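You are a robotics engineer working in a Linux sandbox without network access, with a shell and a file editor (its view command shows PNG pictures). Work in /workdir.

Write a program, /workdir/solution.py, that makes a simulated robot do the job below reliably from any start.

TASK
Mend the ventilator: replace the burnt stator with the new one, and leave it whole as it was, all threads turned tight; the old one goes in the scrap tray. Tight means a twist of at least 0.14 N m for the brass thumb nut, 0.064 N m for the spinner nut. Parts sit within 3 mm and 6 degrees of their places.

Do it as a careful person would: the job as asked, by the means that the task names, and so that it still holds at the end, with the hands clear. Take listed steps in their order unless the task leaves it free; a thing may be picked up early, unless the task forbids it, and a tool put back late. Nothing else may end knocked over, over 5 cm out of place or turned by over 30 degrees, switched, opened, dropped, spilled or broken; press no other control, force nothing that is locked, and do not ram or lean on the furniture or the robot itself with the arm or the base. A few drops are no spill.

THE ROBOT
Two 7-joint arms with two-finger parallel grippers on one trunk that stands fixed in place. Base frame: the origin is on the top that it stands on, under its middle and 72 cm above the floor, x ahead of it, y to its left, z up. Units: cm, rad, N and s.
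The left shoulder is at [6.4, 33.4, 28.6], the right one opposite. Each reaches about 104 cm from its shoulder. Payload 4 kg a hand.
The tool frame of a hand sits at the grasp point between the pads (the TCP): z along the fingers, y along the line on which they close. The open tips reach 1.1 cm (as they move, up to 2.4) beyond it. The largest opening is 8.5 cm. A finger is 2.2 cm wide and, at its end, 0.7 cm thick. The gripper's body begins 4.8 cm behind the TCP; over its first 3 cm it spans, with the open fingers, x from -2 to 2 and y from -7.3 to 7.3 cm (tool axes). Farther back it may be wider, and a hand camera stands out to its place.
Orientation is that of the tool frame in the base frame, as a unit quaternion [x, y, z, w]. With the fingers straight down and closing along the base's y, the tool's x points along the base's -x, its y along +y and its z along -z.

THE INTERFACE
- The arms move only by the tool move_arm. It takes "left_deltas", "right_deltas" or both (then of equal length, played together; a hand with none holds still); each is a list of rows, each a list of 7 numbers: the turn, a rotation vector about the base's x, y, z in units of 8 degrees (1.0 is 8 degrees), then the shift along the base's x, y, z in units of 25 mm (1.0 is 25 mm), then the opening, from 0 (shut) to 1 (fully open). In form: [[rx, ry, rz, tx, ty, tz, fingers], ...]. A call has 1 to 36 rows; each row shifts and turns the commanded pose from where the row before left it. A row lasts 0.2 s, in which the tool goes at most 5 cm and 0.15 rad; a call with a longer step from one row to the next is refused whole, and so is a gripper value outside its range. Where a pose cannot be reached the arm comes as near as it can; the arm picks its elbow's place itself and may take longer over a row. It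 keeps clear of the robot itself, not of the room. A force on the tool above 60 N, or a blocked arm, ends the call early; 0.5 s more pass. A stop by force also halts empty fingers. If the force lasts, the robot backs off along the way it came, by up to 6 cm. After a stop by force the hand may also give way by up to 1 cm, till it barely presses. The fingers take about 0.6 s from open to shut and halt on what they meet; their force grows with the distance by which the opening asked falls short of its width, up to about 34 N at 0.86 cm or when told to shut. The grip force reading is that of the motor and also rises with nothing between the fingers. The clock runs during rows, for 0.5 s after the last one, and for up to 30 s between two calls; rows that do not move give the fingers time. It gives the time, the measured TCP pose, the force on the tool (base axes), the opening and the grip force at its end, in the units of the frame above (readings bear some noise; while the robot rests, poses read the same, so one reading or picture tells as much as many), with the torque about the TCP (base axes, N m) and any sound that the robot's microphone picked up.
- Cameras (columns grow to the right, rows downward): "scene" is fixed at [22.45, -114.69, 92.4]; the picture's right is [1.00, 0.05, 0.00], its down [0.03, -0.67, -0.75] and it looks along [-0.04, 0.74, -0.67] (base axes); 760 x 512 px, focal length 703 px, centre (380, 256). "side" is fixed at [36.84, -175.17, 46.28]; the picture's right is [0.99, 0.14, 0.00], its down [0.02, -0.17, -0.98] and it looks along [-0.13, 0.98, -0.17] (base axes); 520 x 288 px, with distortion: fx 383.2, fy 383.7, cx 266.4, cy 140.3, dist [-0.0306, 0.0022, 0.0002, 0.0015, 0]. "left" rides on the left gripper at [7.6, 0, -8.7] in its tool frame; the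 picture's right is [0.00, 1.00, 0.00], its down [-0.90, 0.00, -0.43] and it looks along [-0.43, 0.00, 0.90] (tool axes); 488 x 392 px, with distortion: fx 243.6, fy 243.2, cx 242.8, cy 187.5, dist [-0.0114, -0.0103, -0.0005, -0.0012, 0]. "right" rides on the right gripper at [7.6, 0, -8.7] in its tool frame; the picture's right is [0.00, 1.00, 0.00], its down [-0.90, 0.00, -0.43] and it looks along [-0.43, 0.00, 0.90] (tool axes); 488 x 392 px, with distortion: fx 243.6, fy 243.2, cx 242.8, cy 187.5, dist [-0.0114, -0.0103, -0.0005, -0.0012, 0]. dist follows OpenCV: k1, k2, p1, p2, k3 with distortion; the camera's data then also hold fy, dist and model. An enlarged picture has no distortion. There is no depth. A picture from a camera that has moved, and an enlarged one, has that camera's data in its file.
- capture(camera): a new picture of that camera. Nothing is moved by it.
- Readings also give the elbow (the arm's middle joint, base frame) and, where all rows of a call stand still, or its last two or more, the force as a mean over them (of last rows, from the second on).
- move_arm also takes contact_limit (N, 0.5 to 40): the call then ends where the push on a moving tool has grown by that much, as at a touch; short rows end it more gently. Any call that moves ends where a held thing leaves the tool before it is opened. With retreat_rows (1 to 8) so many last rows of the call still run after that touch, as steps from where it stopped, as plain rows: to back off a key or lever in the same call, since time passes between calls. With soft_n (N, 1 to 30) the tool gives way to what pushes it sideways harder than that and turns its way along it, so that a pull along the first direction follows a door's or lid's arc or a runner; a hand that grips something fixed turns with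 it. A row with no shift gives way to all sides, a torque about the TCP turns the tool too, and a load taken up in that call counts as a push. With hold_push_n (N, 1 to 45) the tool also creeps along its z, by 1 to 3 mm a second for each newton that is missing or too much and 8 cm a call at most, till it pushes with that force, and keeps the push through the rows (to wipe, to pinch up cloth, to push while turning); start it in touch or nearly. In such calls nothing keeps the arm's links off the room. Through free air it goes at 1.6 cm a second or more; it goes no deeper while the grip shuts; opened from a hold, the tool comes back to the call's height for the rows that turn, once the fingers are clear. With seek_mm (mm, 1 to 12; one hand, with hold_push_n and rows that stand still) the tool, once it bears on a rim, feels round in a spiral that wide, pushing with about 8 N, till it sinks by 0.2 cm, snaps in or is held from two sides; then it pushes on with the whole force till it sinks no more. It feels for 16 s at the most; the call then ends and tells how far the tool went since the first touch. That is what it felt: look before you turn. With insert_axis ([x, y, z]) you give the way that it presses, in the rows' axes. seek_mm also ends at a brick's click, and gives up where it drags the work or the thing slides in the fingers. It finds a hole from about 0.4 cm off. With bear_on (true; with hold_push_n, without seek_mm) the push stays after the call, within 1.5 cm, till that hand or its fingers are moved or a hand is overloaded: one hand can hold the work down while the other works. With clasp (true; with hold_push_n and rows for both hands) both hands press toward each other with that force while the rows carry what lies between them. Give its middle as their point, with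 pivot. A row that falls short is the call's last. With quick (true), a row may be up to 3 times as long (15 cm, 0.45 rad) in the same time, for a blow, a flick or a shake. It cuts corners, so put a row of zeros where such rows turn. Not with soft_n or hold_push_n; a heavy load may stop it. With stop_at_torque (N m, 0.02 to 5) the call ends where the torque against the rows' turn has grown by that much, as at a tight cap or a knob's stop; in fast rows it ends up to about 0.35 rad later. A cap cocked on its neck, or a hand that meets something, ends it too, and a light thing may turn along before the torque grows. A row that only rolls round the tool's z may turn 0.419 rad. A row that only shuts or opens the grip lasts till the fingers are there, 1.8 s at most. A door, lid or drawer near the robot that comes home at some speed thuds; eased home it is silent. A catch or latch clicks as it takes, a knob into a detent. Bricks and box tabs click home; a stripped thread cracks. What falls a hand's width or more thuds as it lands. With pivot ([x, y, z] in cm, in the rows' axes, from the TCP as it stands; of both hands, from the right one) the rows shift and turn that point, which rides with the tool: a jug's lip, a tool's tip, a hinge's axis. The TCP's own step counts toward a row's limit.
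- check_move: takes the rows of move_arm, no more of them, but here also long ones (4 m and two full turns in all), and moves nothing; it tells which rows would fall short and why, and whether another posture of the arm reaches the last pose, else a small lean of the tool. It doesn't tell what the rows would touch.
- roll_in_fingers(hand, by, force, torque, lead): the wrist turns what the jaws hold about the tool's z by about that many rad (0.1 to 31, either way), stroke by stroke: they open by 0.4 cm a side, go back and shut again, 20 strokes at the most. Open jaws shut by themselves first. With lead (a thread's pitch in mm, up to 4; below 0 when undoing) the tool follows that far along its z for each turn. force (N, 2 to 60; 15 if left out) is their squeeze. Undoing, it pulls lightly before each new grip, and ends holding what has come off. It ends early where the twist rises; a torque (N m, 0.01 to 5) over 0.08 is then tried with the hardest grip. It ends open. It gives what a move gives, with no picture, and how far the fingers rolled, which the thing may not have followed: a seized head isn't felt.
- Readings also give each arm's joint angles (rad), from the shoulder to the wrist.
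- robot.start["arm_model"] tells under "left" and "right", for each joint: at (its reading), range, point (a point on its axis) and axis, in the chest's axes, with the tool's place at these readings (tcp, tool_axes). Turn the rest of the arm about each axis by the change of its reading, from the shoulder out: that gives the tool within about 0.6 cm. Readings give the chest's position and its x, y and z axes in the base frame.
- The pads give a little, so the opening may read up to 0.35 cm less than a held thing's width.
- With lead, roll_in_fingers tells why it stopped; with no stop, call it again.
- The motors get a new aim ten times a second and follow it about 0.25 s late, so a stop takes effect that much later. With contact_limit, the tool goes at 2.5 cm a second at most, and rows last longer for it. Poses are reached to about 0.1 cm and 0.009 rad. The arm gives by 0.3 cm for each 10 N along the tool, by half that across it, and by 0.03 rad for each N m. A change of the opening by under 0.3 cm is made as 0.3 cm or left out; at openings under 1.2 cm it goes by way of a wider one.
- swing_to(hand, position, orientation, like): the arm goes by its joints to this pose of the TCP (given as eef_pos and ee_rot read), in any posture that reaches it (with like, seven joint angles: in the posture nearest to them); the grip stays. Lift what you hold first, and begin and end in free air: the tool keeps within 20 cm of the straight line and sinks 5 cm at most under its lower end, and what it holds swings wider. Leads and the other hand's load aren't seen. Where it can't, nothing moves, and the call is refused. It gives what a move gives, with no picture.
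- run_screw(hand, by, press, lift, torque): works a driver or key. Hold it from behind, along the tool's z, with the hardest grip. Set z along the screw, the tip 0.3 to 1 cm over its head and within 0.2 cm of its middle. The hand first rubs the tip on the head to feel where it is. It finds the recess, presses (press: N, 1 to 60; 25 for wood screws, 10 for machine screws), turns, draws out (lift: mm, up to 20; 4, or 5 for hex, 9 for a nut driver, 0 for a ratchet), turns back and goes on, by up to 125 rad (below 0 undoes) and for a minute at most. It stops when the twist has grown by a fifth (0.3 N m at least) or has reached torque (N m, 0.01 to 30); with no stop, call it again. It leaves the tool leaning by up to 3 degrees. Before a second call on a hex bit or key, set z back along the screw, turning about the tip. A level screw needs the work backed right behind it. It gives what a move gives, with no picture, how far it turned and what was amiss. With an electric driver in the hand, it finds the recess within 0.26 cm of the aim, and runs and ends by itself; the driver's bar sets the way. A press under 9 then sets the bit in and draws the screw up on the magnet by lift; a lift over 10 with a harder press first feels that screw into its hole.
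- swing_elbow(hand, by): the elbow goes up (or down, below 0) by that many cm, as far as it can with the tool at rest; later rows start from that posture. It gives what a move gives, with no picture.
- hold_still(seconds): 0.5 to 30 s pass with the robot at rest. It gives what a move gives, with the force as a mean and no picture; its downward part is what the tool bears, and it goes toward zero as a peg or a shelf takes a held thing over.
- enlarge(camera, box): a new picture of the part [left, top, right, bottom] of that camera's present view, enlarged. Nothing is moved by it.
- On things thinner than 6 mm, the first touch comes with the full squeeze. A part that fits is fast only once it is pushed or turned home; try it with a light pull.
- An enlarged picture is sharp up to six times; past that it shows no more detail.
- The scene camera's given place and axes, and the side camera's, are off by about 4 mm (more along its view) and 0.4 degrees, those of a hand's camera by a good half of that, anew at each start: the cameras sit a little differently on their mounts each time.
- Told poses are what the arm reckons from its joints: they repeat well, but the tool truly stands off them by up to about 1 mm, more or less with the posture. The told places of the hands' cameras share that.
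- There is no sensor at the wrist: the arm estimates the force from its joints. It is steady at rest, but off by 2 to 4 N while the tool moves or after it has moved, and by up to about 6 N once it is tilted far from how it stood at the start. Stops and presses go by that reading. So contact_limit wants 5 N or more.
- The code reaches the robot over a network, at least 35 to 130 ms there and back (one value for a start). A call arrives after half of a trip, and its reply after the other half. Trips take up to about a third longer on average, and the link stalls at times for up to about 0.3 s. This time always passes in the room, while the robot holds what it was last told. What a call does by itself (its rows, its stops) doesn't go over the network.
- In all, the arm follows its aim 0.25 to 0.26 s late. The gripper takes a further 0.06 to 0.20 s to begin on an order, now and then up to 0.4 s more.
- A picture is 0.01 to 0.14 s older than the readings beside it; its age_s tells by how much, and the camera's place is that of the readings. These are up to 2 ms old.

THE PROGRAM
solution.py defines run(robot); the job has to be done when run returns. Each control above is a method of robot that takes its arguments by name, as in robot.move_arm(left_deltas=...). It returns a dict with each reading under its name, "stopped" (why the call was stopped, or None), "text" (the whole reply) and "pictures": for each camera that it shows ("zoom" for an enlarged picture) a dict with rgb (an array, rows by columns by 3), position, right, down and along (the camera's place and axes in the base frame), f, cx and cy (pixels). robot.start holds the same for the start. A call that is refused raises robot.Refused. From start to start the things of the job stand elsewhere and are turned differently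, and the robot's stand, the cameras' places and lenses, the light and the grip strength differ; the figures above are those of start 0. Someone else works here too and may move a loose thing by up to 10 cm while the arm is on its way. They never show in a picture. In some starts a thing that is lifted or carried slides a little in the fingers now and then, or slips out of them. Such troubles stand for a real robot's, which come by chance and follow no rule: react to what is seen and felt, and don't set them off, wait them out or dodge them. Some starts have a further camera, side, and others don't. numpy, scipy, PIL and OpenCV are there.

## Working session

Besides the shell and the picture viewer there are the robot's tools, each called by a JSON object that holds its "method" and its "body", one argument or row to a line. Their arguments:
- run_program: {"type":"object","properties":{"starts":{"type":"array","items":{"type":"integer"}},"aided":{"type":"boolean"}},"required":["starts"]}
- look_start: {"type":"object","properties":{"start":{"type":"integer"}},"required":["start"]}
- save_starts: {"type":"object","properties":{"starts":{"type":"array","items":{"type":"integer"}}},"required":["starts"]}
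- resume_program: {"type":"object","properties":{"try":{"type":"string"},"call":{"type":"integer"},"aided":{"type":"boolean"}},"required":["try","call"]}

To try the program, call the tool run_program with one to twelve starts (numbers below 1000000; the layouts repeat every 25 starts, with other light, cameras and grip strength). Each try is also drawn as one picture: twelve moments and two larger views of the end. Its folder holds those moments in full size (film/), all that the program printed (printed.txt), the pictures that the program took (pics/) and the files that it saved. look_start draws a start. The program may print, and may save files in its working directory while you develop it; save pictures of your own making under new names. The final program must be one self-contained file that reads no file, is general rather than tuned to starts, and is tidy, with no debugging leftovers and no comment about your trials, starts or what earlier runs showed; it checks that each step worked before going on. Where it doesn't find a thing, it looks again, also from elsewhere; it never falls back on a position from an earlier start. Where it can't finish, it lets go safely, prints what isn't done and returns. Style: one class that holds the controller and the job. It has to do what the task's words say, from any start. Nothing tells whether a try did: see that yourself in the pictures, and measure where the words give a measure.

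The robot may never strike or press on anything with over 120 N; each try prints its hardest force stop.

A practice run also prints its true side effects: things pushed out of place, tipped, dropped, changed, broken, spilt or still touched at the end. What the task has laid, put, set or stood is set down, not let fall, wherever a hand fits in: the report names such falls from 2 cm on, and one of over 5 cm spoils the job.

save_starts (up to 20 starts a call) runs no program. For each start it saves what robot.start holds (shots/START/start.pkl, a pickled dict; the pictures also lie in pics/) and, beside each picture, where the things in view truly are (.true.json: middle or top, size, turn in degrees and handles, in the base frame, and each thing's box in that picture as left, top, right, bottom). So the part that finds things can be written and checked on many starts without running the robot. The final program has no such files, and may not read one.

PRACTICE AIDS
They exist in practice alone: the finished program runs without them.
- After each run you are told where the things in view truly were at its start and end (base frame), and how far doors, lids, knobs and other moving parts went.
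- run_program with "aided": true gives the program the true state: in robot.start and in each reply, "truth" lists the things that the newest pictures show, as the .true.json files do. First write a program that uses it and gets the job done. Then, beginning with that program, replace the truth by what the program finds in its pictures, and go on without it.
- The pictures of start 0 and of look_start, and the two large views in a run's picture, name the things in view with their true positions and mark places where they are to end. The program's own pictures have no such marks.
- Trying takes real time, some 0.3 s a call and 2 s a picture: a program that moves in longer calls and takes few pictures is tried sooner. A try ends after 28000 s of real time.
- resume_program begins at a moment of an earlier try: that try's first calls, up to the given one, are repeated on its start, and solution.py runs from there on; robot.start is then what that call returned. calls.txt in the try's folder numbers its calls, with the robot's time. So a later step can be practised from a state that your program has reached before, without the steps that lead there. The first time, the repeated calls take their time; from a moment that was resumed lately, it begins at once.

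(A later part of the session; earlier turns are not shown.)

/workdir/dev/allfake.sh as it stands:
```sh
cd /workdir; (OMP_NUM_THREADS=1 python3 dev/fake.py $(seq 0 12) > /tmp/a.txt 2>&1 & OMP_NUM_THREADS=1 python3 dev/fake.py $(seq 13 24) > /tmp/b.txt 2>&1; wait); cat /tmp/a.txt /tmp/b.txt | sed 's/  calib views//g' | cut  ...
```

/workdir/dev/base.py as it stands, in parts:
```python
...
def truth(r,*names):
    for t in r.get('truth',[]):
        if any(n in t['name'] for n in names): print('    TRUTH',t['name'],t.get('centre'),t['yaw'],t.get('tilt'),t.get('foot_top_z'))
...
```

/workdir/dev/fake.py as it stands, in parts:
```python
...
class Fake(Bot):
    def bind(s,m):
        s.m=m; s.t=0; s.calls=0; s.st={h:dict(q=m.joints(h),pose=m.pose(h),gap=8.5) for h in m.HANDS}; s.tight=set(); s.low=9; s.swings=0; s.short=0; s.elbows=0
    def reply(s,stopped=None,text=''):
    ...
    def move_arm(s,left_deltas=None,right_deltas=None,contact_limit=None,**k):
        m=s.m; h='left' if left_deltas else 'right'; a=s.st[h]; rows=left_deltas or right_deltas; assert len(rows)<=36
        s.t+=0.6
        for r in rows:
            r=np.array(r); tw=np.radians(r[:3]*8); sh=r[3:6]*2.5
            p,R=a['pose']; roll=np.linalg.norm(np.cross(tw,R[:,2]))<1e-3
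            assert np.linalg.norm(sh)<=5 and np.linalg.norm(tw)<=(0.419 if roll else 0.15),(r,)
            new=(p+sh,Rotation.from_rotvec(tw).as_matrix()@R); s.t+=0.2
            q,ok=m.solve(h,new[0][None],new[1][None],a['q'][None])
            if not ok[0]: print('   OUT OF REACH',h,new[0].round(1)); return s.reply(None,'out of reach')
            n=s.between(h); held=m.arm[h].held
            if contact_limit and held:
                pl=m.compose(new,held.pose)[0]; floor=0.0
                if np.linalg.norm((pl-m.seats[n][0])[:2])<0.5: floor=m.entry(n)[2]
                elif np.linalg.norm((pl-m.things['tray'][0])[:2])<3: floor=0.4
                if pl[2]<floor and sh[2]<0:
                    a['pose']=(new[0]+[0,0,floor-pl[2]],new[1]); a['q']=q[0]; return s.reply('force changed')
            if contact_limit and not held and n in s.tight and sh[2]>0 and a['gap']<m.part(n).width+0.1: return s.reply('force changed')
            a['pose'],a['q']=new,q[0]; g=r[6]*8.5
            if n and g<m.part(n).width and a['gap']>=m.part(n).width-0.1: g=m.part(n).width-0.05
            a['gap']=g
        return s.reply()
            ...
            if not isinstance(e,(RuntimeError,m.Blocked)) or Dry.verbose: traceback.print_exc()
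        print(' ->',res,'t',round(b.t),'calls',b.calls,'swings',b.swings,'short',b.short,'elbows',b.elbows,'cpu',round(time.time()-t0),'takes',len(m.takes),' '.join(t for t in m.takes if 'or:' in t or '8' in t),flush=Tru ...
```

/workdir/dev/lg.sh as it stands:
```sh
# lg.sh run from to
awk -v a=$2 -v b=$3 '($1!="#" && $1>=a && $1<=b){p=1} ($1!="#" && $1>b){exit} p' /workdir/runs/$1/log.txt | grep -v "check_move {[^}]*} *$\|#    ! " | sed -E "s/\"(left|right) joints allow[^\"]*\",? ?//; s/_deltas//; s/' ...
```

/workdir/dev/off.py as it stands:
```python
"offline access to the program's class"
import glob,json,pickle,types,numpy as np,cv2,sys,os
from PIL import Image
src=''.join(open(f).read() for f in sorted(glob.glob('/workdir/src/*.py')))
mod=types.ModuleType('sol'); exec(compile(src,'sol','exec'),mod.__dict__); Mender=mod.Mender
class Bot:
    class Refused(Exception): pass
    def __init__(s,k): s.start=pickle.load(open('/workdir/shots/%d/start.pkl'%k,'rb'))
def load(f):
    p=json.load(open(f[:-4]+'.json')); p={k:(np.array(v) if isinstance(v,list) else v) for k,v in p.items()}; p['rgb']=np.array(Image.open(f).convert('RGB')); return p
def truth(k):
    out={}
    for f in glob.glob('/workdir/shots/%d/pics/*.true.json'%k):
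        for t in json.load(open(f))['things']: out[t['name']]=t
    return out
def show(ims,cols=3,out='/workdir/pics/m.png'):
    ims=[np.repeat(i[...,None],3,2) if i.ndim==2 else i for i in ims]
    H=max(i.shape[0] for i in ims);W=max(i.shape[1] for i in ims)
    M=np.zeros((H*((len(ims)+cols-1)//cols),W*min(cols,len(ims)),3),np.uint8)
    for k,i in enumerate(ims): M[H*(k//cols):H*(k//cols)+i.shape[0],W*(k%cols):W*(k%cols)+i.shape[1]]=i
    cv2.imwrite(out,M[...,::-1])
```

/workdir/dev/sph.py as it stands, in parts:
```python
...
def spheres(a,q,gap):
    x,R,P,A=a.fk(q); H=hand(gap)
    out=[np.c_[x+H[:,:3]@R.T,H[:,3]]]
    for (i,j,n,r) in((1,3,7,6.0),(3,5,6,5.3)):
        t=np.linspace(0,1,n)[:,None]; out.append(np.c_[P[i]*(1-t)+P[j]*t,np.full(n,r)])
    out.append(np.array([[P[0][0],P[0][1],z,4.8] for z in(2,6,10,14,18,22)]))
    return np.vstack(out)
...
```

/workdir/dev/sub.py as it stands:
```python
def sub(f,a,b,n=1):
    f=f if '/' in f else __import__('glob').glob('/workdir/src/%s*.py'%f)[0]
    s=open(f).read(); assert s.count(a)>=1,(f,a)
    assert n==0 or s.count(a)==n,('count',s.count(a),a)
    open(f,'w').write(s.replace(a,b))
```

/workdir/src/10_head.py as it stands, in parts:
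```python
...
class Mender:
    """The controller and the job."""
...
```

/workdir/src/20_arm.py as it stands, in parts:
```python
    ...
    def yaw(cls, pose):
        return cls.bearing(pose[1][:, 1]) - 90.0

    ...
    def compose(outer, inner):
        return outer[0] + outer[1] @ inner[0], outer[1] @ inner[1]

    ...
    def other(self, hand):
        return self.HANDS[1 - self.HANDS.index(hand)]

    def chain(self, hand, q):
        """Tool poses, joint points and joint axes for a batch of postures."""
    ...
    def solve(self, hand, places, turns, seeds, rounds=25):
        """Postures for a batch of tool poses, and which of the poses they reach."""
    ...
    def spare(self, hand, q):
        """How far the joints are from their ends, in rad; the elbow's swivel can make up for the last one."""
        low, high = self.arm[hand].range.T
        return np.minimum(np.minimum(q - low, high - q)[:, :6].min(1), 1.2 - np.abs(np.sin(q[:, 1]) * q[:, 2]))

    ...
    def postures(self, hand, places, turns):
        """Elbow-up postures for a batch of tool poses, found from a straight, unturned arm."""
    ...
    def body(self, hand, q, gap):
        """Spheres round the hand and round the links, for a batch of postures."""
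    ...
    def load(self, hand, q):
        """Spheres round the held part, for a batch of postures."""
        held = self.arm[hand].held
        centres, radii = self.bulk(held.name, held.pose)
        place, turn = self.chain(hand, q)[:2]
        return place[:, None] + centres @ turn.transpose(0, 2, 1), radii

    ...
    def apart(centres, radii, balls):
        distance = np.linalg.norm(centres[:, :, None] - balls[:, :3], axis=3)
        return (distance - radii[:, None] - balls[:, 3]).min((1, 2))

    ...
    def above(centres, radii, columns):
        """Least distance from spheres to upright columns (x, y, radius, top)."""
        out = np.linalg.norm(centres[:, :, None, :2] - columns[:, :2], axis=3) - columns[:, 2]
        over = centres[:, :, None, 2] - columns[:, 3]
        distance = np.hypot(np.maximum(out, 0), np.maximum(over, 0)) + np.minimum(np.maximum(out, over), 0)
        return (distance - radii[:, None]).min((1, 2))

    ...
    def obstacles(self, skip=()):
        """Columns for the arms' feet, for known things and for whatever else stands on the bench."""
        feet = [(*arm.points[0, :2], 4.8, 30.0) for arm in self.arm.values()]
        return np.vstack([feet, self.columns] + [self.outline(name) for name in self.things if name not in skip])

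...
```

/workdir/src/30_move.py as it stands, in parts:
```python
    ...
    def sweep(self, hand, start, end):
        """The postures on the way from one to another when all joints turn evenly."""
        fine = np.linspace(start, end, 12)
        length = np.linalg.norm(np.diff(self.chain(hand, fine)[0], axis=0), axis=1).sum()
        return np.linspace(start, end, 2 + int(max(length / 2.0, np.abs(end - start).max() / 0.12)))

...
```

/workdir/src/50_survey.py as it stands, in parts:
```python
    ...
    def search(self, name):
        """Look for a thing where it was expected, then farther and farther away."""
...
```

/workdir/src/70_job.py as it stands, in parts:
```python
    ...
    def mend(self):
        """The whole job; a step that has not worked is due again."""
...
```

```bash
cd /workdir/dev; cat > t29.py <<'E'
import re,glob
from off import *
for f in sorted(glob.glob('/workdir/runs/02[1-7]*/log.txt')):
    k=int(f.split('start')[1].split('/')[0]); m=Mender(Bot(k%25)); lo=[]; prev=None
    for l in open(f):
        g=re.search(r'^(\d+) .*?(left|right).* q(\[[^\]]*\])',l)
        if not g: continue
        q=np.array(eval(g[3]))[None]; (c,r),(li,t)=m.body(g[2],q,8.5)
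        i=li[0,:,0].argmin(); j=(c[0,:,0]-r).argmin()
        lo.append((round(li[0,i,0],1),li[0,i].round(0).tolist(),int(g[1]),g[2],q[0,1]))
        h=re.search(r'so far: (\d+) N.*stops so far: (\d+)',l)
        if h and h.groups()!=prev:
            prev=h.groups(); print('     HIT',prev,g[1],g[2],q[0],'link',li[0,i].round(0),'hand',c[0,j].round(0),'elbow',li[0,6].round(0),'wrist',li[0,-1].round(0))
    print(f.split('/')[3],sorted(lo)[:1],'min q2',min(x[4] for x in lo))
E
python3 t29.py
```

```text
021_start0 [(np.float64(-8.5), [-8.0, -68.0, 48.0], 390, 'right', np.float64(1.11))] min q2 -0.35
021_start1 [(np.float64(-9.3), [-9.0, 35.0, 68.0], 14, 'left', np.float64(-0.38))] min q2 -0.38
021_start3 [(np.float64(-9.4), [-9.0, -34.0, 68.0], 33, 'right', np.float64(-0.38))] min q2 -0.38
021_start9 [(np.float64(-9.1), [-9.0, 33.0, 68.0], 8, 'left', np.float64(-0.37))] min q2 -0.37
022_start26 [(np.float64(-8.1), [-8.0, -23.0, 34.0], 536, 'left', np.float64(0.94))] min q2 -0.34
022_start28 [(np.float64(-5.7), [-6.0, -26.0, 68.0], 44, 'right', np.float64(-0.33))] min q2 -0.33
022_start34 [(np.float64(-15.2), [-15.0, 51.0, 36.0], 705, 'left', np.float64(0.52))] min q2 -0.34
022_start42 [(np.float64(-5.4), [-5.0, 26.0, 68.0], 13, 'left', np.float64(-0.33))] min q2 -0.33
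023_start25 [(np.float64(-9.7), [-10.0, -68.0, 47.0], 432, 'right', np.float64(1.13))] min q2 -0.34
023_start27 [(np.float64(-8.6), [-9.0, 31.0, 68.0], 11, 'left', np.float64(-0.36))] min q2 -0.36
023_start28 [(np.float64(-16.4), [-16.0, 82.0, 48.0], 558, 'left', np.float64(0.76))] min q2 -0.7
023_start29 [(np.float64(-7.1), [-7.0, -28.0, 68.0], 45, 'right', np.float64(-0.34))] min q2 -0.34
023_start31 [(np.float64(-8.1), [-8.0, 31.0, 68.0], 12, 'left', np.float64(-0.35))] min q2 -0.35
023_start32 [(np.float64(-7.2), [-7.0, -28.0, 68.0], 40, 'right', np.float64(-0.34))] min q2 -0.34
023_start33 [(np.float64(-8.0), [-8.0, -30.0, 68.0], 43, 'right', np.float64(-0.35))] min q2 -0.35
023_start44 [(np.float64(-7.8), [-8.0, 29.0, 68.0], 10, 'left', np.float64(-0.35))] min q2 -0.35
024_start35 [(np.float64(-6.2), [-6.0, -27.0, 68.0], 47, 'right', np.float64(-0.33))] min q2 -0.34
024_start36 [(np.float64(-7.4), [-7.0, -29.0, 68.0], 49, 'right', np.float64(-0.34))] min q2 -0.46
     HIT ('59', '1') 1593 right [ 0.04 -0.52  1.35  2.16  0.6   1.18  2.26] link [-14. -35.  65.] hand [ -6. -58.  27.] elbow [-14. -35.  65.] wrist [  1. -60.  53.]
     HIT ('65', '2') 1595 right [ 0.03 -0.48  1.39  2.15  0.56  1.18  2.35] link [-13. -35.  66.] hand [ -6. -58.  27.] elbow [-13. -35.  66.] wrist [  1. -60.  53.]
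024_start37 [(np.float64(-16.4), [-16.0, -58.0, 48.0], 1883, 'right', np.float64(0.3))] min q2 -0.55
024_start49 [(np.float64(-5.4), [-5.0, -26.0, 68.0], 40, 'right', np.float64(-0.33))] min q2 -0.34
025_start53 [(np.float64(-4.9), [-5.0, 24.0, 40.0], 428, 'right', np.float64(0.87))] min q2 -0.21
025_start55 [(np.float64(-3.4), [-3.0, 33.0, 70.0], 14, 'left', np.float64(-0.23))] min q2 -0.23
025_start60 [(np.float64(-3.0), [-3.0, -32.0, 70.0], 35, 'right', np.float64(-0.22))] min q2 -0.22
025_start62 [(np.float64(-1.8), [-2.0, -19.0, 45.0], 760, 'left', np.float64(0.67))] min q2 -0.21
026_start53 [(np.float64(4.3), [4.0, 32.0, 71.0], 22, 'left', np.float64(-0.04))] min q2 -0.04
026_start55 [(np.float64(4.3), [4.0, -32.0, 71.0], 21, 'right', np.float64(-0.04))] min q2 -0.04
027_start56 [(np.float64(-2.9), [-3.0, -13.0, 65.0], 1259, 'right', np.float64(0.53))] min q2 -0.21
027_start57 [(np.float64(-13.3), [-13.0, -18.0, 63.0], 786, 'right', np.float64(0.6))] min q2 -0.36
027_start59 [(np.float64(-22.8), [-23.0, -39.0, 59.0], 292, 'right', np.float64(-0.77))] min q2 -0.77
027_start61 [(np.float64(-4.5), [-5.0, -39.0, 69.0], 1004, 'right', np.float64(-0.3))] min q2 -0.3
027_start64 [(np.float64(-2.3), [-2.0, -30.0, 70.0], 44, 'right', np.float64(-0.21))] min q2 -0.21
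027_start66 [(np.float64(-7.2), [-7.0, -24.0, 43.0], 399, 'left', np.float64(0.82))] min q2 -0.26
027_start69 [(np.float64(-3.0), [-3.0, 21.0, 34.0], 761, 'right', np.float64(0.89))] min q2 -0.21
     HIT ('56', '2') 1674 left [ 0.21 -0.52 -0.31  2.05 -0.59  1.8   1.91] link [-14.  38.  65.] hand [-1. 20. 42.] elbow [-14.  38.  65.] wrist [13. 23. 66.]
     HIT ('68', '3') 1676 left [ 0.28 -0.51 -0.29  2.04 -0.56  1.79  1.84] link [-14.  39.  65.] hand [-1. 20. 42.] elbow [-14.  39.  65.] wrist [13. 23. 66.]
     HIT ('68', '4') 1682 left [ 0.33 -0.53 -0.36  2.   -0.62  1.74  1.73] link [-14.  40.  65.] hand [-2. 10. 52.] elbow [-14.  40.  65.] wrist [10. 21. 67.]
027_start71 [(np.float64(-16.0), [-16.0, 50.0, 60.0], 1689, 'left', np.float64(-0.72))] min q2 -0.73
```

```bash
cd /workdir/dev; sh lg.sh 027_start59 276 300 260; sh lg.sh 027_start71 1666 1678 260
```

```text
276 401.7 capture {camera: right} [taken]
277 402.9 hold_still {seconds: 0.5} 
278 402.9 enlarge {camera: right,box: [202,92,284,157]} [5.93 times; it has an f,cx and cy of its own]
279 404.5 swing_elbow {hand: right,by: 25.0} p[-11.4,-23.23,28.48] yaw100 F[-0.9,0.1,-1.7] T[0.15,-0.09,-0.02] gap8.51 q[-2.67,-0.34,0.18,2.29,0.52,1.29,-1.87] [right hand out of reach,approached as far as the arm can: row 1]
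281 408.3 move_arm {right: 12} p[-8.66,-44.61,30.57] yaw188 F[-1.5,0.9,-1.8] T[-0.07,-0.21,0.08] gap8.51 q[-2.11,-0.31,-0.04,2.14,0.25,1.32,-0.97] 
283 411.1 move_arm {right: 10} p[8.26,-51.8,33.25] yaw264 F[-3.3,1.7,-1.3] T[-0.26,-0.39,0.06] gap8.51 q[-1.62,-0.3,-0.2,2.01,0.02,1.42,-0.24] 
285 413.8 move_arm {right: 10} p[24.3,-41.95,36.82] yaw-19 F[-0.9,-1.3,-0.4] T[0.27,-0.1,0.12] gap8.51 q[-1.17,-0.3,-0.37,1.88,-0.2,1.55,0.49] 
287 416.5 move_arm {right: 10} p[25.72,-22.4,41.29] yaw61 F[0.7,-0.5,-0.5] T[0.22,0.03,0.18] gap8.51 q[-0.73,-0.31,-0.53,1.75,-0.41,1.73,1.21] 
288 418.0 swing_elbow {hand: right,by: 25.0} p[25.8,-22.37,41.28] yaw61 F[-0.5,-1.4,-0.8] T[0.28,-0.13,0.14] gap8.51 q[-0.38,-0.26,-0.33,1.76,-0.35,1.68,1.07] [right hand out of reach,approached as far as the arm can: row 1]
290 420.7 move_arm {right: 10} p[10.26,-8.85,46.49] yaw140 F[-1.1,-1.0,-0.9] T[0.33,-0.03,-0.12] gap8.51 q[0.06,-0.28,-0.5,1.63,-0.56,1.86,1.78] 
292 423.0 move_arm {right: 7} p[-3.73,-18.76,28.44] yaw140 F[-1.4,1.2,-0.3] T[0.05,-0.16,-0.05] gap8.51 q[0.18,-0.77,-0.26,2.39,-0.56,1.72,2.06] 
293 426.4 swing_elbow {hand: right,by: 25.0} p[-3.71,-18.76,28.48] yaw140 F[-0.4,0.6,-1.2] T[0.15,-0.03,-0.05] gap8.51 q[0.22,-0.76,-0.26,2.39,-0.57,1.7,2.03] [right hand out of reach,approached as far as the arm can: row 1]
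294 427.5 hold_still {seconds: 0.5} 
295 427.5 capture {camera: right} [taken]
296 428.7 hold_still {seconds: 0.5} 
297 428.7 enlarge {camera: right,box: [201,92,283,157]} [5.94 times; it has an f,cx and cy of its own]
298 430.9 swing_elbow {hand: right,by: 25.0} p[-3.69,-18.77,28.45] yaw140 F[0.0,-1.1,-2.2] T[0.39,0.04,-0.13] gap8.51 q[0.87,-0.67,-0.16,2.39,-0.54,1.38,1.54] [right hand out of reach,approached as far as the arm can: row 1]
300 432.3 move_arm {right: 3} p[-1.48,-14.8,28.4] yaw160 F[-0.1,-1.0,0.0] T[0.19,-0.03,-0.15] gap8.51 q[0.99,-0.36,-0.15,2.3,-0.51,1.28,1.83] 
1667 2343.1 move_arm {left: 10} p[25.3,23.09,41.62] yaw-60 F[1.9,4.3,-2.0] T[-0.63,0.31,-0.14] gap8.48 q[-0.56,-0.29,-0.41,1.75,-0.38,1.73,1.15] 
1669 2345.7 move_arm {left: 10} p[10.33,9.64,46.93] yaw220 F[3.3,3.3,-2.0] T[-0.42,0.51,0.1] gap8.48 q[-0.11,-0.3,-0.56,1.62,-0.59,1.93,1.86] 
1670 2347.1 swing_elbow {hand: left,by: 25.0} p[10.35,9.67,46.9] yaw220 F[2.2,2.1,-2.5] T[-0.22,0.48,0.16] gap8.48 q[0.16,-0.27,-0.41,1.63,-0.55,1.87,1.76] [left hand out of reach,approached as far as the arm can: row 1]
1672 2348.8 move_arm {left: 7} p[1.32,14.13,38.76] yaw219 F[2.7,2.1,-2.1] T[-0.32,0.52,0.06] gap8.48 q[0.21,-0.52,-0.31,2.03,-0.6,1.81,1.91] [the left forearm leant on something,up to 23 N,stops so far: 1,stopped in row 6 (left hand): the arm was blocked (fore
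1674 2350.0 move_arm {left: 3} p[1.19,14.41,38.13] yaw219 F[0.3,2.9,-1.6] T[-0.52,0.16,0.08] gap8.48 q[0.21,-0.52,-0.31,2.05,-0.59,1.8,1.91] [the left forearm leant on something,up to 58 N,hardest press of base,trunk or arm so far: 56 N,stops so far: 2,stopped
1676 2352.2 move_arm {left: 3} p[1.47,15.1,38.12] yaw220 F[0.6,1.6,-2.7] T[-0.4,0.22,-0.02] gap8.48 q[0.28,-0.51,-0.29,2.04,-0.56,1.79,1.84] [the left forearm leant on something,up to 69 N,hardest press of base,trunk or arm so far: 68 N,stops so far: 3,stopped
1678 2353.5 move_arm {left: 3} p[5.59,15.05,43.25] yaw219 F[-1.3,1.5,-3.0] T[-0.34,0.01,0.22] gap8.48 q[0.3,-0.43,-0.2,1.85,-0.52,1.87,1.87] [hardest press of base,trunk or arm so far: 68 N,stops so far: 3]
```

```bash
cd /workdir/dev; cat sub.py; python3 - <<'E'
import re
s=open('fake.py').read()
s=s.replace("s.swings=0; s.short=0; s.elbows=0","s.swings=0; s.short=0; s.elbows=0; s.high={}; s.expo=0; s.back=9")
s=s.replace("            if contact_limit and held:\n","""            s.back=min(s.back,m.chain(h,q)[2][0,3,0])
            if held:
                pl=m.compose(new,held.pose)[0]; s.high[n]=max(s.high.get(n,0),pl[2])
                if np.linalg.norm((pl-m.seats[n][0])[:2])>1: s.expo+=0.2*max(pl[2]-5,0)
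            if contact_limit and held:
""")
s=s.replace("'cpu',round(time.time()-t0)","'back',round(b.back),'expo',round(b.expo),{n[:5]:round(z) for n,z in b.high.items() if z>16.5},'cpu',round(time.time()-t0)")
open('fake.py','w').write(s)
E
sed -i 's/cut -c1-230/cut -c1-260/' allfake.sh; time sh allfake.sh
```

```text
def sub(f,a,b,n=1):
    f=f if '/' in f else __import__('glob').glob('/workdir/src/%s*.py'%f)[0]
    s=open(f).read(); assert s.count(a)>=1,(f,a)
    assert n==0 or s.count(a)==n,('count',s.count(a),a)
    open(f,'w').write(s.replace(a,b))
0 [19.2, -25.0] [6.7, -45.2, 2.2] right 7; left 11; -> ok t 1088 calls 618 swings 8 short 0 elbows 28 back -2 expo 275 {'impel': 23, 'shell': 19, 'burnt': 20, 'new s': 20} cpu 24 takes 14 imper:l-18 buror:r-60 newor:r-60 imper:l-18
1 [14.2, -10.0] [5.0, -21.4, 2.2] right 7; left 11; -> ok t 1079 calls 607 swings 8 short 0 elbows 29 back -7 expo 260 {'colla': 17, 'burnt': 20, 'new s': 21} cpu 14 takes 14 buror:r-60 newor:r-47
2 [19.2, -15.0] [17.6, -30.2, 2.2] right 7; left 11; -> ok t 1133 calls 643 swings 10 short 0 elbows 32 back -2 expo 303 {'first': 19, 'burnt': 20, 'new s': 20} cpu 15 takes 14 buror:r-60 newor:r-60
3 [19.2, 25.0] [1.8, 12.5, 2.2] left 7; right 11; -> ok t 1198 calls 659 swings 9 short 0 elbows 39 back -5 expo 393 {'impel': 18, 'first': 22, 'burnt': 20, 'new s': 20} cpu 13 takes 17 8stroke(-45,6,84) buror:l-60 newor:r newor:l-60 8stroke(-45,6,84)
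4 [14.2, -10.0] [-2.8, -12.8, 2.2] right 7; left 11; -> ok t 1089 calls 615 swings 8 short 0 elbows 29 back -3 expo 250 {'colla': 17, 'burnt': 20, 'new s': 19} cpu 13 takes 14 buror:r-60 newor:l-60
5 [19.2, -25.0] [18.1, -44.1, 2.2] right 7; left 11; -> ok t 1139 calls 632 swings 8 short 0 elbows 35 back -1 expo 361 {'impel': 25, 'shell': 19, 'burnt': 20, 'new s': 20} cpu 15 takes 14 imper:l-18 buror:r-60 newor:r-60 imper:l-18
6 [19.2, 25.0] [17.4, 8.5, 2.2] left 7; right 11; -> ok t 1152 calls 618 swings 8 short 0 elbows 35 back -1 expo 354 {'shell': 20, 'burnt': 20, 'new s': 20} cpu 12 takes 16 8stroke(-45,6,84) buror:l-60 newor:l-60 8stroke(-45,6,84)
7 [14.2, -10.0] [2.8, -21.0, 2.2] right 7; left 11; -> ok t 1054 calls 603 swings 6 short 0 elbows 23 back -3 expo 264 {'burnt': 20, 'new s': 18} cpu 12 takes 14 buror:r-60 newor:l-47
8 [14.2, -10.0] [18.9, -30.2, 2.2] right 7; left 11; -> ok t 1190 calls 661 swings 12 short 0 elbows 34 back -1 expo 394 {'impel': 20, 'shell': 20, 'burnt': 20, 'new s': 23} cpu 20 takes 14 buror:r-60 newor:r-60
9 [9.2, -15.0] [-6.2, -40.8, 2.2] right 7; left 11; -> ok t 1097 calls 624 swings 7 short 0 elbows 27 back -2 expo 502 {'impel': 27, 'burnt': 20, 'new s': 23} cpu 20 takes 14 imper:l-18 buror:r-60 newor:r-60 imper:l-18
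10 [19.2, -15.0] [10.3, -43.9, 2.2] right 7; left 11; -> ok t 1135 calls 648 swings 9 short 0 elbows 29 back -2 expo 376 {'secon': 18, 'burnt': 20, 'new s': 20} cpu 17 takes 14 buror:r-60 newor:r-60
11 [19.2, -15.0] [19.1, -34.1, 2.2] right 7; left 11; -> ok t 1141 calls 644 swings 8 short 0 elbows 32 back -2 expo 386 {'first': 19, 'burnt': 20, 'new s': 20} cpu 16 takes 14 buror:r-60 newor:r-60
12 [19.2, -25.0] [21.3, -54.1, 2.2] right 7; left 11; -> ok t 1127 calls 630 swings 7 short 0 elbows 34 back -2 expo 321 {'impel': 20, 'shell': 19, 'burnt': 20, 'new s': 20} cpu 14 takes 14 imper:l-18 buror:r-60 newor:r-60 imper:l-18
13 [19.2, -15.0] [16.9, -41.5, 2.2] right 7; left 11; -> ok t 1151 calls 668 swings 11 short 0 elbows 35 back -2 expo 315 {'impel': 21, 'secon': 18, 'burnt': 20, 'new s': 20} cpu 22 takes 14 buror:r-60 newor:r-60
14 [19.2, -25.0] [12.4, -45.9, 2.2] right 7; left 11; -> ok t 1121 calls 623 swings 7 short 0 elbows 32 back -1 expo 353 {'impel': 25, 'shell': 19, 'burnt': 20, 'new s': 20} cpu 22 takes 14 imper:l-18 buror:r-60 newor:r-60 imper:l-18
15 [19.2, -15.0] [18.3, -35.2, 2.2] right 7; left 11; -> ok t 1149 calls 646 swings 9 short 0 elbows 33 back -2 expo 405 {'first': 19, 'burnt': 20, 'new s': 20} cpu 17 takes 14 buror:r-60 newor:r-60
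16 [14.2, -10.0] [22.6, -39.3, 2.2] right 7; left 11; -> ok t 1153 calls 655 swings 10 short 0 elbows 31 back -1 expo 329 {'impel': 20, 'shell': 20, 'burnt': 20, 'new s': 20} cpu 16 takes 14 buror:r-60 newor:r-60
17 [19.2, -25.0] [23.2, -63.0, 2.2] right 7; left 11; -> ok t 1117 calls 623 swings 7 short 0 elbows 35 back -1 expo 328 {'impel': 23, 'shell': 19, 'burnt': 20, 'new s': 20} cpu 16 takes 14 imper:l-18 buror:r-60 newor:r-60 imper:l-18
18 [19.2, -25.0] [25.1, -40.3, 2.2] right 7; left 11; -> ok t 1115 calls 627 swings 8 short 0 elbows 33 back -1 expo 296 {'impel': 25, 'shell': 19, 'burnt': 20, 'new s': 20} cpu 15 takes 14 imper:l-18 buror:r-60 newor:r-60 imper:l-18
19 [19.2, 25.0] [0.5, 16.2, 2.2] left 7; right 11; -> ok t 1199 calls 655 swings 8 short 0 elbows 44 back -1 expo 346 {'impel': 25, 'burnt': 20} cpu 13 takes 17 8stroke(-45,6,84) buror:l-60 newor:r newor:l-47 8stroke(-45,6,84)
20 [19.2, -25.0] [22.1, -51.2, 2.2] right 7; left 11; -> ok t 1138 calls 636 swings 8 short 0 elbows 35 back -1 expo 353 {'impel': 25, 'shell': 19, 'burnt': 20, 'new s': 20} cpu 17 takes 14 imper:l-18 buror:r-60 newor:r-60 imper:l-18
21 [19.2, -15.0] [26.6, -29.2, 2.2] right 7; left 11; -> ok t 1141 calls 647 swings 10 short 0 elbows 34 back -2 expo 301 {'first': 19, 'burnt': 20, 'new s': 20} cpu 20 takes 14 buror:r-60 newor:r-60
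22 [19.2, -25.0] [19.5, -46.5, 2.2] right 7; left 11; -> ok t 1127 calls 631 swings 8 short 0 elbows 32 back -1 expo 373 {'impel': 25, 'shell': 19, 'burnt': 20, 'new s': 20} cpu 18 takes 14 imper:l-18 buror:r-60 newor:r-60 imper:l-18
23 [14.2, -10.0] [21.7, -28.2, 2.2] right 7; left 11; -> ok t 1161 calls 655 swings 11 short 0 elbows 32 back -1 expo 316 {'impel': 20, 'shell': 20, 'burnt': 20, 'new s': 20} cpu 15 takes 14 buror:r-60 newor:r-60
24 [19.2, 25.0] [4.3, 10.7, 2.2] left 7; right 11; -> ok t 1220 calls 655 swings 8 short 0 elbows 42 back -9 expo 586 {'shell': 25, 'burnt': 20, 'new s': 20} cpu 15 takes 17 8stroke(-45,6,84) buror:l-60 newor:r20 newor:l-60 8stroke(-45,6,84)
real	3m26.929s
user	6m44.169s
sys	0m2.960s
```

```bash
cd /workdir/dev; python3 - <<'E'
from sub import sub
sub('30','''        """The present and the goal's posture, then some passed lately, some near both and some out in the open."""''',
'''        """The present and the goal's posture, then some passed lately, between the two, near them and out in the open."""''')
sub('30','''        nodes = ends + arm.trail[-5:]
        shifts''','''        seeds = np.repeat(np.linspace(*np.vstack(ends), 6), 3, axis=0)
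        places, turns = self.chain(hand, seeds)[:2]
        places[:, 2] = max(arm.aim[0][2], goal[0][2]) + 0.5
        tries = [self.solve(hand, places + np.outer([0, 5, -4] * 6, [1, 0, 0]), turns, seeds)]
        shifts''')
sub('30','''            near = self.solve(hand, place + shifts, np.tile(turn, (len(shifts), 1, 1)), np.tile(q, (len(shifts), 1)))
            far = self.postures(hand, hubs, np.tile(turn, (len(hubs), 1, 1)))
            nodes += [found[reached & (self.spare(hand, found) > 0.15)] for found, reached in (near, far)]
        return np.vstack(nodes)
''','''            tries += [self.solve(hand, place + shifts, np.tile(turn, (len(shifts), 1, 1)), np.tile(q, (len(shifts), 1))),
                      self.postures(hand, hubs, np.tile(turn, (len(hubs), 1, 1)))]
        return np.vstack(ends + arm.trail[-5:] + [q[reached & (self.spare(hand, q) > 0.15)] for q, reached in tries])
''')
sub('30','''        cost = 6.0 + np.linalg.norm(places[:, None] - places, axis=2) + 8 * np.abs(nodes[:, None] - nodes).max(2)
        if self.arm[hand].held:
            cost += 3.0 * np.maximum(places[:, 0] - self.front + 6.0, 0) + np.maximum(places[:, 2] - 20.0, 0)
''','''        cost = 6.0 + np.linalg.norm(places[:, None] - places, axis=2) + 8 * np.abs(nodes[:, None] - nodes).max(2)
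        if self.arm[hand].held:
            # A load is kept low and away from the bench's edge, in case it slips.
            risk = np.maximum(places[:, 2], 8.0) / 8.0 + np.maximum(places[:, 0] - self.front + 8.0, 0) / 3.0
            cost *= risk[:, None] + risk
''')
sub('20','''links[:, :, 0].min(1) + 12.0,
''','''links[:, :, 0].min(1) + 12.0, 40.0 * (batch[:, 1] + 0.32),
''')
E
time sh allfake.sh
```

```text
0 [19.2, -25.0] [6.7, -45.2, 2.2] right 7; left 11; -> ok t 1097 calls 623 swings 8 short 0 elbows 33 back -2 expo 211 {} cpu 15 takes 14 imper:l-18 buror:r-60 newor:r-60 imper:l-18
1 [14.2, -10.0] [5.0, -21.4, 2.2] right 7; left 11; -> ok t 1061 calls 603 swings 8 short 0 elbows 25 back -5 expo 198 {} cpu 11 takes 14 buror:r-60 newor:r-47
2 [19.2, -15.0] [17.6, -30.2, 2.2] right 7; left 11; -> ok t 1126 calls 640 swings 10 short 0 elbows 31 back -2 expo 239 {} cpu 15 takes 14 buror:r-60 newor:r-60
3 [19.2, 25.0] [1.8, 12.5, 2.2] left 7; right 11; -> ok t 1194 calls 655 swings 9 short 0 elbows 39 back -5 expo 309 {'first': 22} cpu 14 takes 17 8stroke(-45,6,84) buror:l-60 newor:r newor:l-60 8stroke(-45,6,84)
4 [14.2, -10.0] [-2.8, -12.8, 2.2] right 7; left 11; -> ok t 1080 calls 614 swings 8 short 0 elbows 28 back -3 expo 207 {} cpu 12 takes 14 buror:r-60 newor:l-60
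5 [19.2, -25.0] [18.1, -44.1, 2.2] right 7; left 11; -> ok t 1139 calls 635 swings 8 short 0 elbows 36 back -1 expo 308 {'impel': 23} cpu 16 takes 14 imper:l-18 buror:r-60 newor:r-60 imper:l-18
6 [19.2, 25.0] [17.4, 8.5, 2.2] left 7; right 11; -> ok t 1148 calls 618 swings 8 short 0 elbows 35 back -1 expo 291 {'shell': 20} cpu 12 takes 16 8stroke(-45,6,84) buror:l-60 newor:l-60 8stroke(-45,6,84)
7 [14.2, -10.0] [2.8, -21.0, 2.2] right 7; left 11; -> ok t 1044 calls 601 swings 6 short 0 elbows 23 back -3 expo 192 {} cpu 11 takes 14 buror:r-60 newor:l-47
8 [14.2, -10.0] [18.9, -30.2, 2.2] right 7; left 11; -> ok t 1190 calls 663 swings 11 short 0 elbows 37 back -3 expo 334 {'new s': 17} cpu 16 takes 14 buror:r-60 newor:r-60
9 [9.2, -15.0] [-6.2, -40.8, 2.2] right 7; left 11; -> ok t 1088 calls 631 swings 7 short 0 elbows 24 back -2 expo 448 {'impel': 33} cpu 19 takes 14 imper:l-18 buror:r-60 newor:r-60 imper:l-18
10 [19.2, -15.0] [10.3, -43.9, 2.2] right 7; left 11; -> ok t 1136 calls 651 swings 10 short 0 elbows 29 back -2 expo 299 {} cpu 15 takes 14 buror:r-60 newor:r-60
11 [19.2, -15.0] [19.1, -34.1, 2.2] right 7; left 11; -> ok t 1139 calls 644 swings 8 short 0 elbows 32 back -2 expo 298 {'new s': 20} cpu 14 takes 14 buror:r-60 newor:r-60
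12 [19.2, -25.0] [21.3, -54.1, 2.2] right 7; left 11; -> ok t 1134 calls 635 swings 7 short 0 elbows 37 back -2 expo 282 {'impel': 20} cpu 15 takes 14 imper:l-18 buror:r-60 newor:r-60 imper:l-18
13 [19.2, -15.0] [16.9, -41.5, 2.2] right 7; left 11; -> ok t 1139 calls 662 swings 11 short 0 elbows 33 back -2 expo 276 {'impel': 17} cpu 15 takes 14 buror:r-60 newor:r-60
14 [19.2, -25.0] [12.4, -45.9, 2.2] right 7; left 11; -> ok t 1123 calls 627 swings 7 short 0 elbows 34 back -1 expo 315 {'impel': 23, 'new s': 20} cpu 17 takes 14 imper:l-18 buror:r-60 newor:r-60 imper:l-18
15 [19.2, -15.0] [18.3, -35.2, 2.2] right 7; left 11; -> ok t 1147 calls 646 swings 9 short 0 elbows 33 back -2 expo 297 {'new s': 20} cpu 17 takes 14 buror:r-60 newor:r-60
16 [14.2, -10.0] [22.6, -39.3, 2.2] right 7; left 11; -> ok t 1167 calls 663 swings 12 short 0 elbows 34 back -1 expo 273 {} cpu 16 takes 14 buror:r-60 newor:r-60
17 [19.2, -25.0] [23.2, -63.0, 2.2] right 7; left 11; -> ok t 1120 calls 627 swings 7 short 0 elbows 37 back -1 expo 259 {} cpu 15 takes 14 imper:l-18 buror:r-60 newor:r-60 imper:l-18
18 [19.2, -25.0] [25.1, -40.3, 2.2] right 7; left 11; -> ok t 1118 calls 629 swings 8 short 0 elbows 35 back -1 expo 258 {'impel': 23} cpu 16 takes 14 imper:l-18 buror:r-60 newor:r-60 imper:l-18
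19 [19.2, 25.0] [0.5, 16.2, 2.2] left 7; right 11; -> ok t 1186 calls 649 swings 8 short 0 elbows 42 back -1 expo 245 {} cpu 11 takes 17 8stroke(-45,6,84) buror:l-60 newor:r newor:l-47 8stroke(-45,6,84)
20 [19.2, -25.0] [22.1, -51.2, 2.2] right 7; left 11; -> ok t 1140 calls 640 swings 8 short 0 elbows 37 back -1 expo 305 {'impel': 23} cpu 15 takes 14 imper:l-18 buror:r-60 newor:r-60 imper:l-18
21 [19.2, -15.0] [26.6, -29.2, 2.2] right 7; left 11; -> ok t 1132 calls 645 swings 10 short 0 elbows 32 back -2 expo 241 {} cpu 15 takes 14 buror:r-60 newor:r-60
22 [19.2, -25.0] [19.5, -46.5, 2.2] right 7; left 11; -> ok t 1138 calls 637 swings 8 short 0 elbows 36 back -1 expo 308 {'impel': 23, 'new s': 20} cpu 17 takes 14 imper:l-18 buror:r-60 newor:r-60 imper:l-18
23 [14.2, -10.0] [21.7, -28.2, 2.2] right 7; left 11; -> ok t 1150 calls 652 swings 10 short 0 elbows 32 back -1 expo 274 {} cpu 14 takes 14 buror:r-60 newor:r-60
24 [19.2, 25.0] [4.3, 10.7, 2.2] left 7; right 11; -> ok t 1216 calls 653 swings 8 short 0 elbows 44 back -9 expo 415 {'shell': 22} cpu 16 takes 17 8stroke(-45,6,84) buror:l-60 newor:r20 newor:l-60 8stroke(-45,6,84)
real	3m4.830s
user	6m1.263s
sys	0m2.559s
```

```bash
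cd /workdir/dev; cat > t30.py <<'E'
import sys
from fake import *
class D(Dry):
    def route(s,h,goal,gap,failed,margin):
        legs=super().route(h,goal,gap,failed,margin); held=s.arm[h].held
        if held and held.name==sys.argv[2]:
            print('\n route',margin,len(failed))
            def why(q):
                (c,r),(l,t)=s.body(h,q,gap); rb=np.vstack([s.MAST+[0,0,0,.7],s.spheres(s.other(h))]); co=s.obstacles()
                return 'cols %.1f robot %.1f links %.1f loadcol %.1f loadrob %.1f'%tuple(x.min() for x in(s.above(c,r,co),s.apart(c,r,rb),s.apart(l,t,rb),s.above(*s.load(h,q),co),s.apart(*s.load(h,q),rb)))
            for leg in legs:
                p,R=s.chain(h,leg[[0,-1]])[:2]; print('   ',[s.compose((a,b),held.pose)[0].round(1).tolist() for a,b in zip(p,R)],[round(s.yaw((0,b))+180) for b in R],why(leg))
            if legs: print('   direct',why(s.sweep(h,legs[0][0],legs[-1][-1])),'| start',why(legs[0][:1]),'| end',why(legs[-1][-1:]))
        return legs
k=int(sys.argv[1]); b=Fake(k); m=D(b); b.bind(m); m.T=truth(k); m.takes=[]; m.mend()
E
(OMP_NUM_THREADS=1 python3 t30.py 5 impeller >/tmp/1 & OMP_NUM_THREADS=1 python3 t30.py 9 impeller > /tmp/2; wait); cat /tmp/1 /tmp/2
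```

```text
  calib views right 7;  calib views left 11;
 route 1.3 0
    [[19.2, -25.0, 15.2], [19.2, -25.0, 20.2]] [270, 270] cols 4.4 robot 4.7 links 12.6 loadcol 1.3 loadrob 2.9
    [[19.2, -25.0, 20.2], [22.5, 24.5, 4.5]] [270, 180] cols 6.7 robot 4.7 links 13.0 loadcol 1.3 loadrob 2.9
   direct cols 3.6 robot 4.9 links 12.6 loadcol -1.3 loadrob 6.6 | start cols 4.4 robot 4.9 links 12.6 loadcol 1.3 loadrob 6.6 | end cols 8.1 robot 21.6 links 26.2 loadcol 4.4 loadrob 16.4

 route 1.3 0
    [[22.5, 24.5, 4.0], [25.2, -25.0, 23.2]] [180, -79] cols 6.9 robot 8.9 links 14.2 loadcol 1.7 loadrob 6.4
    [[25.2, -25.0, 23.2], [19.2, -25.0, 15.2]] [-79, -79] cols 4.4 robot 4.5 links 11.3 loadcol 1.4 loadrob 5.6
   direct cols 3.5 robot 4.5 links 11.3 loadcol -0.7 loadrob 6.7 | start cols 8.1 robot 21.6 links 26.2 loadcol 4.4 loadrob 16.4 | end cols 4.4 robot 4.5 links 11.3 loadcol 1.4 loadrob 6.7
  calib views right 7;  calib views left 11;
 route 1.3 0
    [[9.2, -15.0, 15.2], [14.2, -15.0, 15.7]] [240, 240] cols 4.3 robot 7.3 links 16.5 loadcol 1.4 loadrob 4.9
    [[14.2, -15.0, 15.7], [23.2, -25.0, 33.2]] [240, 240] cols 5.3 robot 4.8 links 15.9 loadcol 2.5 loadrob 2.0
    [[23.2, -25.0, 33.2], [18.0, -43.0, 4.5]] [240, 240] cols 3.5 robot 2.9 links 4.5 loadcol 1.4 loadrob 1.9
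   direct cols -1.8 robot -2.5 links 3.7 loadcol -6.2 loadrob 4.9 | start cols 4.4 robot 7.3 links 16.5 loadcol 1.4 loadrob 4.9 | end cols 3.5 robot 4.6 links 4.5 loadcol 1.4 loadrob 16.0

 route 1.3 0
    [[18.0, -43.0, 4.0], [23.2, -25.0, 33.2]] [240, 251] cols 3.5 robot 2.7 links 4.6 loadcol 1.4 loadrob 1.9
    [[23.2, -25.0, 33.2], [14.2, -15.0, 15.7]] [251, 252] cols 5.1 robot 5.2 links 15.6 loadcol 2.5 loadrob 2.2
    [[14.2, -15.0, 15.7], [9.2, -15.0, 15.2]] [252, 252] cols 4.3 robot 7.0 links 14.8 loadcol 1.4 loadrob 5.0
   direct cols -2.0 robot -3.4 links 2.7 loadcol -6.3 loadrob 5.0 | start cols 3.5 robot 4.8 links 4.6 loadcol 1.4 loadrob 16.5 | end cols 4.5 robot 7.0 links 14.8 loadcol 1.4 loadrob 5.0
```

```bash
cd /workdir/dev; python3 - <<'E'
from sub import sub
sub('30','''np.vstack(ends), 6), 3, axis=0)''','''np.vstack(ends), 6), 4, axis=0)''')
sub('30','''goal[0][2]) + 0.5''','''goal[0][2]) + 1.2''')
sub('30','''[0, 5, -4] * 6''','''[-4, 0, 5, 10] * 6''')
sub('65','''            if as_upright > 0.92 * agreement:''','''            if as_upright > 0.92 * agreement:''')
E
(OMP_NUM_THREADS=1 python3 t30.py 5 impeller >/tmp/1 & OMP_NUM_THREADS=1 python3 t30.py 9 impeller > /tmp/2; wait); cat /tmp/1 /tmp/2; grep -h "free fit\|examined shell" ../runs/02[3-7]*/log.txt | grep -B1 "examined shell" | grep -v '^--' | paste - - | sed 's/#  *//g' | cut -c1-220
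```

```text
  calib views right 7;  calib views left 11;
 route 1.3 0
    [[19.2, -25.0, 15.2], [23.2, -14.5, 16.4]] [-90, 252] cols 4.4 robot 4.9 links 12.6 loadcol 1.3 loadrob 6.6
    [[23.2, -14.5, 16.4], [22.5, 24.5, 4.5]] [252, 180] cols 6.7 robot 11.7 links 20.2 loadcol 2.1 loadrob 10.3
   direct cols 3.6 robot 4.9 links 12.6 loadcol -1.3 loadrob 6.6 | start cols 4.4 robot 4.9 links 12.6 loadcol 1.3 loadrob 6.6 | end cols 8.1 robot 21.6 links 26.2 loadcol 4.4 loadrob 16.4

 route 1.3 0
    [[22.5, 24.5, 4.0], [22.5, 24.5, 9.0]] [180, 180] cols 8.1 robot 21.6 links 26.2 loadcol 4.4 loadrob 16.1
    [[22.5, 24.5, 9.0], [23.5, -14.2, 16.4]] [180, 262] cols 8.1 robot 12.2 links 19.1 loadcol 3.0 loadrob 10.8
    [[23.5, -14.2, 16.4], [19.2, -25.0, 15.2]] [262, -79] cols 4.4 robot 4.5 links 11.3 loadcol 1.4 loadrob 6.7
   direct cols 3.5 robot 4.5 links 11.3 loadcol -0.7 loadrob 6.7 | start cols 8.1 robot 21.6 links 26.2 loadcol 4.4 loadrob 16.4 | end cols 4.4 robot 4.5 links 11.3 loadcol 1.4 loadrob 6.7
  calib views right 7;  calib views left 11;
 route 1.3 0
    [[9.2, -15.0, 15.2], [14.2, -15.0, 16.4]] [240, 240] cols 4.4 robot 7.3 links 16.5 loadcol 1.4 loadrob 4.9
    [[14.2, -15.0, 16.4], [22.7, -29.0, 16.4]] [240, 240] cols 5.9 robot 4.3 links 14.0 loadcol 1.7 loadrob 5.5
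    [[22.7, -29.0, 16.4], [18.0, -43.0, 4.5]] [240, 240] cols 3.5 robot 4.0 links 4.5 loadcol 1.3 loadrob 6.6
   direct cols -1.8 robot -2.6 links 3.7 loadcol -6.1 loadrob 4.9 | start cols 4.4 robot 7.3 links 16.5 loadcol 1.4 loadrob 4.9 | end cols 3.5 robot 4.6 links 4.5 loadcol 1.4 loadrob 16.0

 route 1.3 0
    [[18.0, -43.0, 4.0], [22.5, -29.2, 16.4]] [240, 247] cols 3.5 robot 3.8 links 4.5 loadcol 1.4 loadrob 6.5
    [[22.5, -29.2, 16.4], [14.2, -15.0, 16.4]] [247, 252] cols 5.8 robot 4.4 links 13.0 loadcol 1.7 loadrob 5.5
    [[14.2, -15.0, 16.4], [9.2, -15.0, 15.2]] [252, 252] cols 4.5 robot 7.0 links 14.8 loadcol 1.4 loadrob 5.0
   direct cols -1.6 robot -3.0 links 3.0 loadcol -5.9 loadrob 5.0 | start cols 3.5 robot 4.8 links 4.5 loadcol 1.4 loadrob 16.5 | end cols 4.5 robot 7.0 links 14.8 loadcol 1.4 loadrob 5.0
free fit 4 views [19.3, 24.96, 6.97] tilt 0 toward -70 a 0.65 cpu 93	examined shell True ([19.3, 24.96, 7.0], 0, 0.65) built TRUE ['front mot [19.3, 25.0, 7.0] y90 t0'] rec 91
free fit 3 views [1.74, 22.44, 1.8] tilt 162 toward 139 a 0.49 cpu 71	examined shell True ([1.74, 22.44, 1.8], 162, None) lost TRUE ['front mot [2.1, 22.2, 1.8] y27 t179'] rec 116
free fit 4 views [14.33, 7.42, 3.14] tilt 165 toward -169 a 0.43 cpu 95	examined shell True ([14.33, 7.42, 3.14], 165, None) lost TRUE ['front mot [14.4, 7.4, 1.8] y-68 t180'] rec 128
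free fit 4 views [10.45, 13.33, 1.36] tilt 4 toward -87 a 0.44 cpu 92	examined shell True ([10.46, 13.31, 1.8], 0, 0.42) stands TRUE ['front mot [10.5, 13.3, 1.9] y-13 t174'] rec 140
free fit 4 views [10.46, 13.35, 1.33] tilt 4 toward -85 a 0.44 cpu 93	examined shell True ([10.46, 13.32, 1.8], 0, 0.42) stands TRUE ['front mot [10.5, 13.3, 1.9] y-13 t174'] rec 158
free fit 4 views [10.47, 13.34, 1.32] tilt 4 toward -97 a 0.44 cpu 93	examined shell True ([10.46, 13.32, 1.8], 0, 0.42) stands TRUE ['front mot [10.5, 13.3, 1.9] y-13 t174'] rec 176
free fit 4 views [10.46, 13.35, 1.33] tilt 4 toward -83 a 0.44 cpu 93	examined shell True ([10.47, 13.33, 1.8], 0, 0.42) stands TRUE ['front mot [10.5, 13.3, 1.9] y-13 t174'] rec 194
free fit 4 views [10.45, 13.34, 1.32] tilt 4 toward -83 a 0.43 cpu 92	examined shell True ([10.45, 13.32, 1.8], 0, 0.41) stands TRUE ['front mot [10.5, 13.3, 1.9] y-13 t174'] rec 212
free fit 4 views [10.46, 13.35, 1.33] tilt 4 toward -96 a 0.44 cpu 93	examined shell True ([10.45, 13.32, 1.8], 0, 0.42) stands TRUE ['front mot [10.5, 13.3, 1.9] y-13 t174'] rec 230
free fit 4 views [10.45, 13.34, 1.34] tilt 3 toward -84 a 0.44 cpu 93	examined shell True ([10.45, 13.32, 1.8], 0, 0.42) stands TRUE ['front mot [10.5, 13.3, 1.9] y-13 t174'] rec 248
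free fit 4 views [10.45, 13.35, 1.35] tilt 4 toward -89 a 0.44 cpu 92	examined shell True ([10.45, 13.31, 1.8], 0, 0.42) stands TRUE ['front mot [10.5, 13.3, 1.9] y-13 t174'] rec 266
free fit 4 views [10.57, 13.05, 2.09] tilt 161 toward -77 a 0.42 cpu 92	examined shell True ([10.57, 13.05, 2.09], 161, None) lost TRUE ['front mot [10.5, 13.3, 1.9] y-13 t174'] rec 284
free fit 4 views [14.29, 2.72, 1.74] tilt 0 toward 101 a 0.69 cpu 91	examined shell True ([14.29, 2.72, 1.8], 0, 0.69) stands TRUE ['front mot [14.3, 2.7, 1.8] y90 t0'] rec 81
free fit 4 views [7.68, 3.9, 1.73] tilt 0 toward -129 a 0.58 cpu 94	examined shell True ([7.68, 3.9, 1.8], 0, 0.59) stands TRUE ['front mot [7.7, 3.9, 1.8] y52 t0'] rec 95
free fit 4 views [7.51, 3.49, 1.79] tilt 0 toward -93 a 0.57 cpu 95	examined shell True ([7.51, 3.49, 1.8], 0, 0.58) lost TRUE ['front mot [7.5, 3.5, 1.8] y51 t0'] rec 108
free fit 4 views [16.77, -46.05, 1.73] tilt 0 toward -153 a 0.69 cpu 94	examined shell True ([16.78, -46.05, 1.8], 0, 0.69) stands TRUE ['front mot [16.7, -46.1, 1.8] y-40 t0'] rec 120
free fit 4 views [6.1, -18.52, 0.4] tilt 180 toward 92 a 0.42 cpu 94	examined shell True ([6.1, -18.52, 0.4], 180, None) lost TRUE ['front mot [6.1, -18.6, 1.8] y65 t0'] rec 131
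free fit 4 views [22.14, -40.19, 1.74] tilt 0 toward -58 a 0.73 cpu 95	examined shell True ([22.14, -40.2, 1.8], 0, 0.73) stands TRUE ['front mot [22.2, -40.2, 1.8] y155 t0'] rec 143
free fit 4 views [19.18, 25.12, 7.0] tilt 0 toward -103 a 0.65 cpu 93	examined shell True ([19.18, 25.11, 7.0], 0, 0.65) built TRUE ['front mot [19.2, 25.0, 7.0] y91 t0'] rec 67
free fit 4 views [29.03, -9.94, 1.8] tilt 0 toward 9 a 0.72 cpu 95	examined shell True ([29.03, -9.94, 1.8], 0, 0.72) stands TRUE ['front mot [28.9, -10.0, 1.8] y90 t0'] rec 112
free fit 4 views [19.13, -14.99, 6.95] tilt 0 toward -87 a 0.65 cpu 93	examined shell True ([19.13, -14.99, 7.0], 0, 0.65) built TRUE ['front mot [19.2, -15.0, 7.0] y90 t0'] rec 183
```

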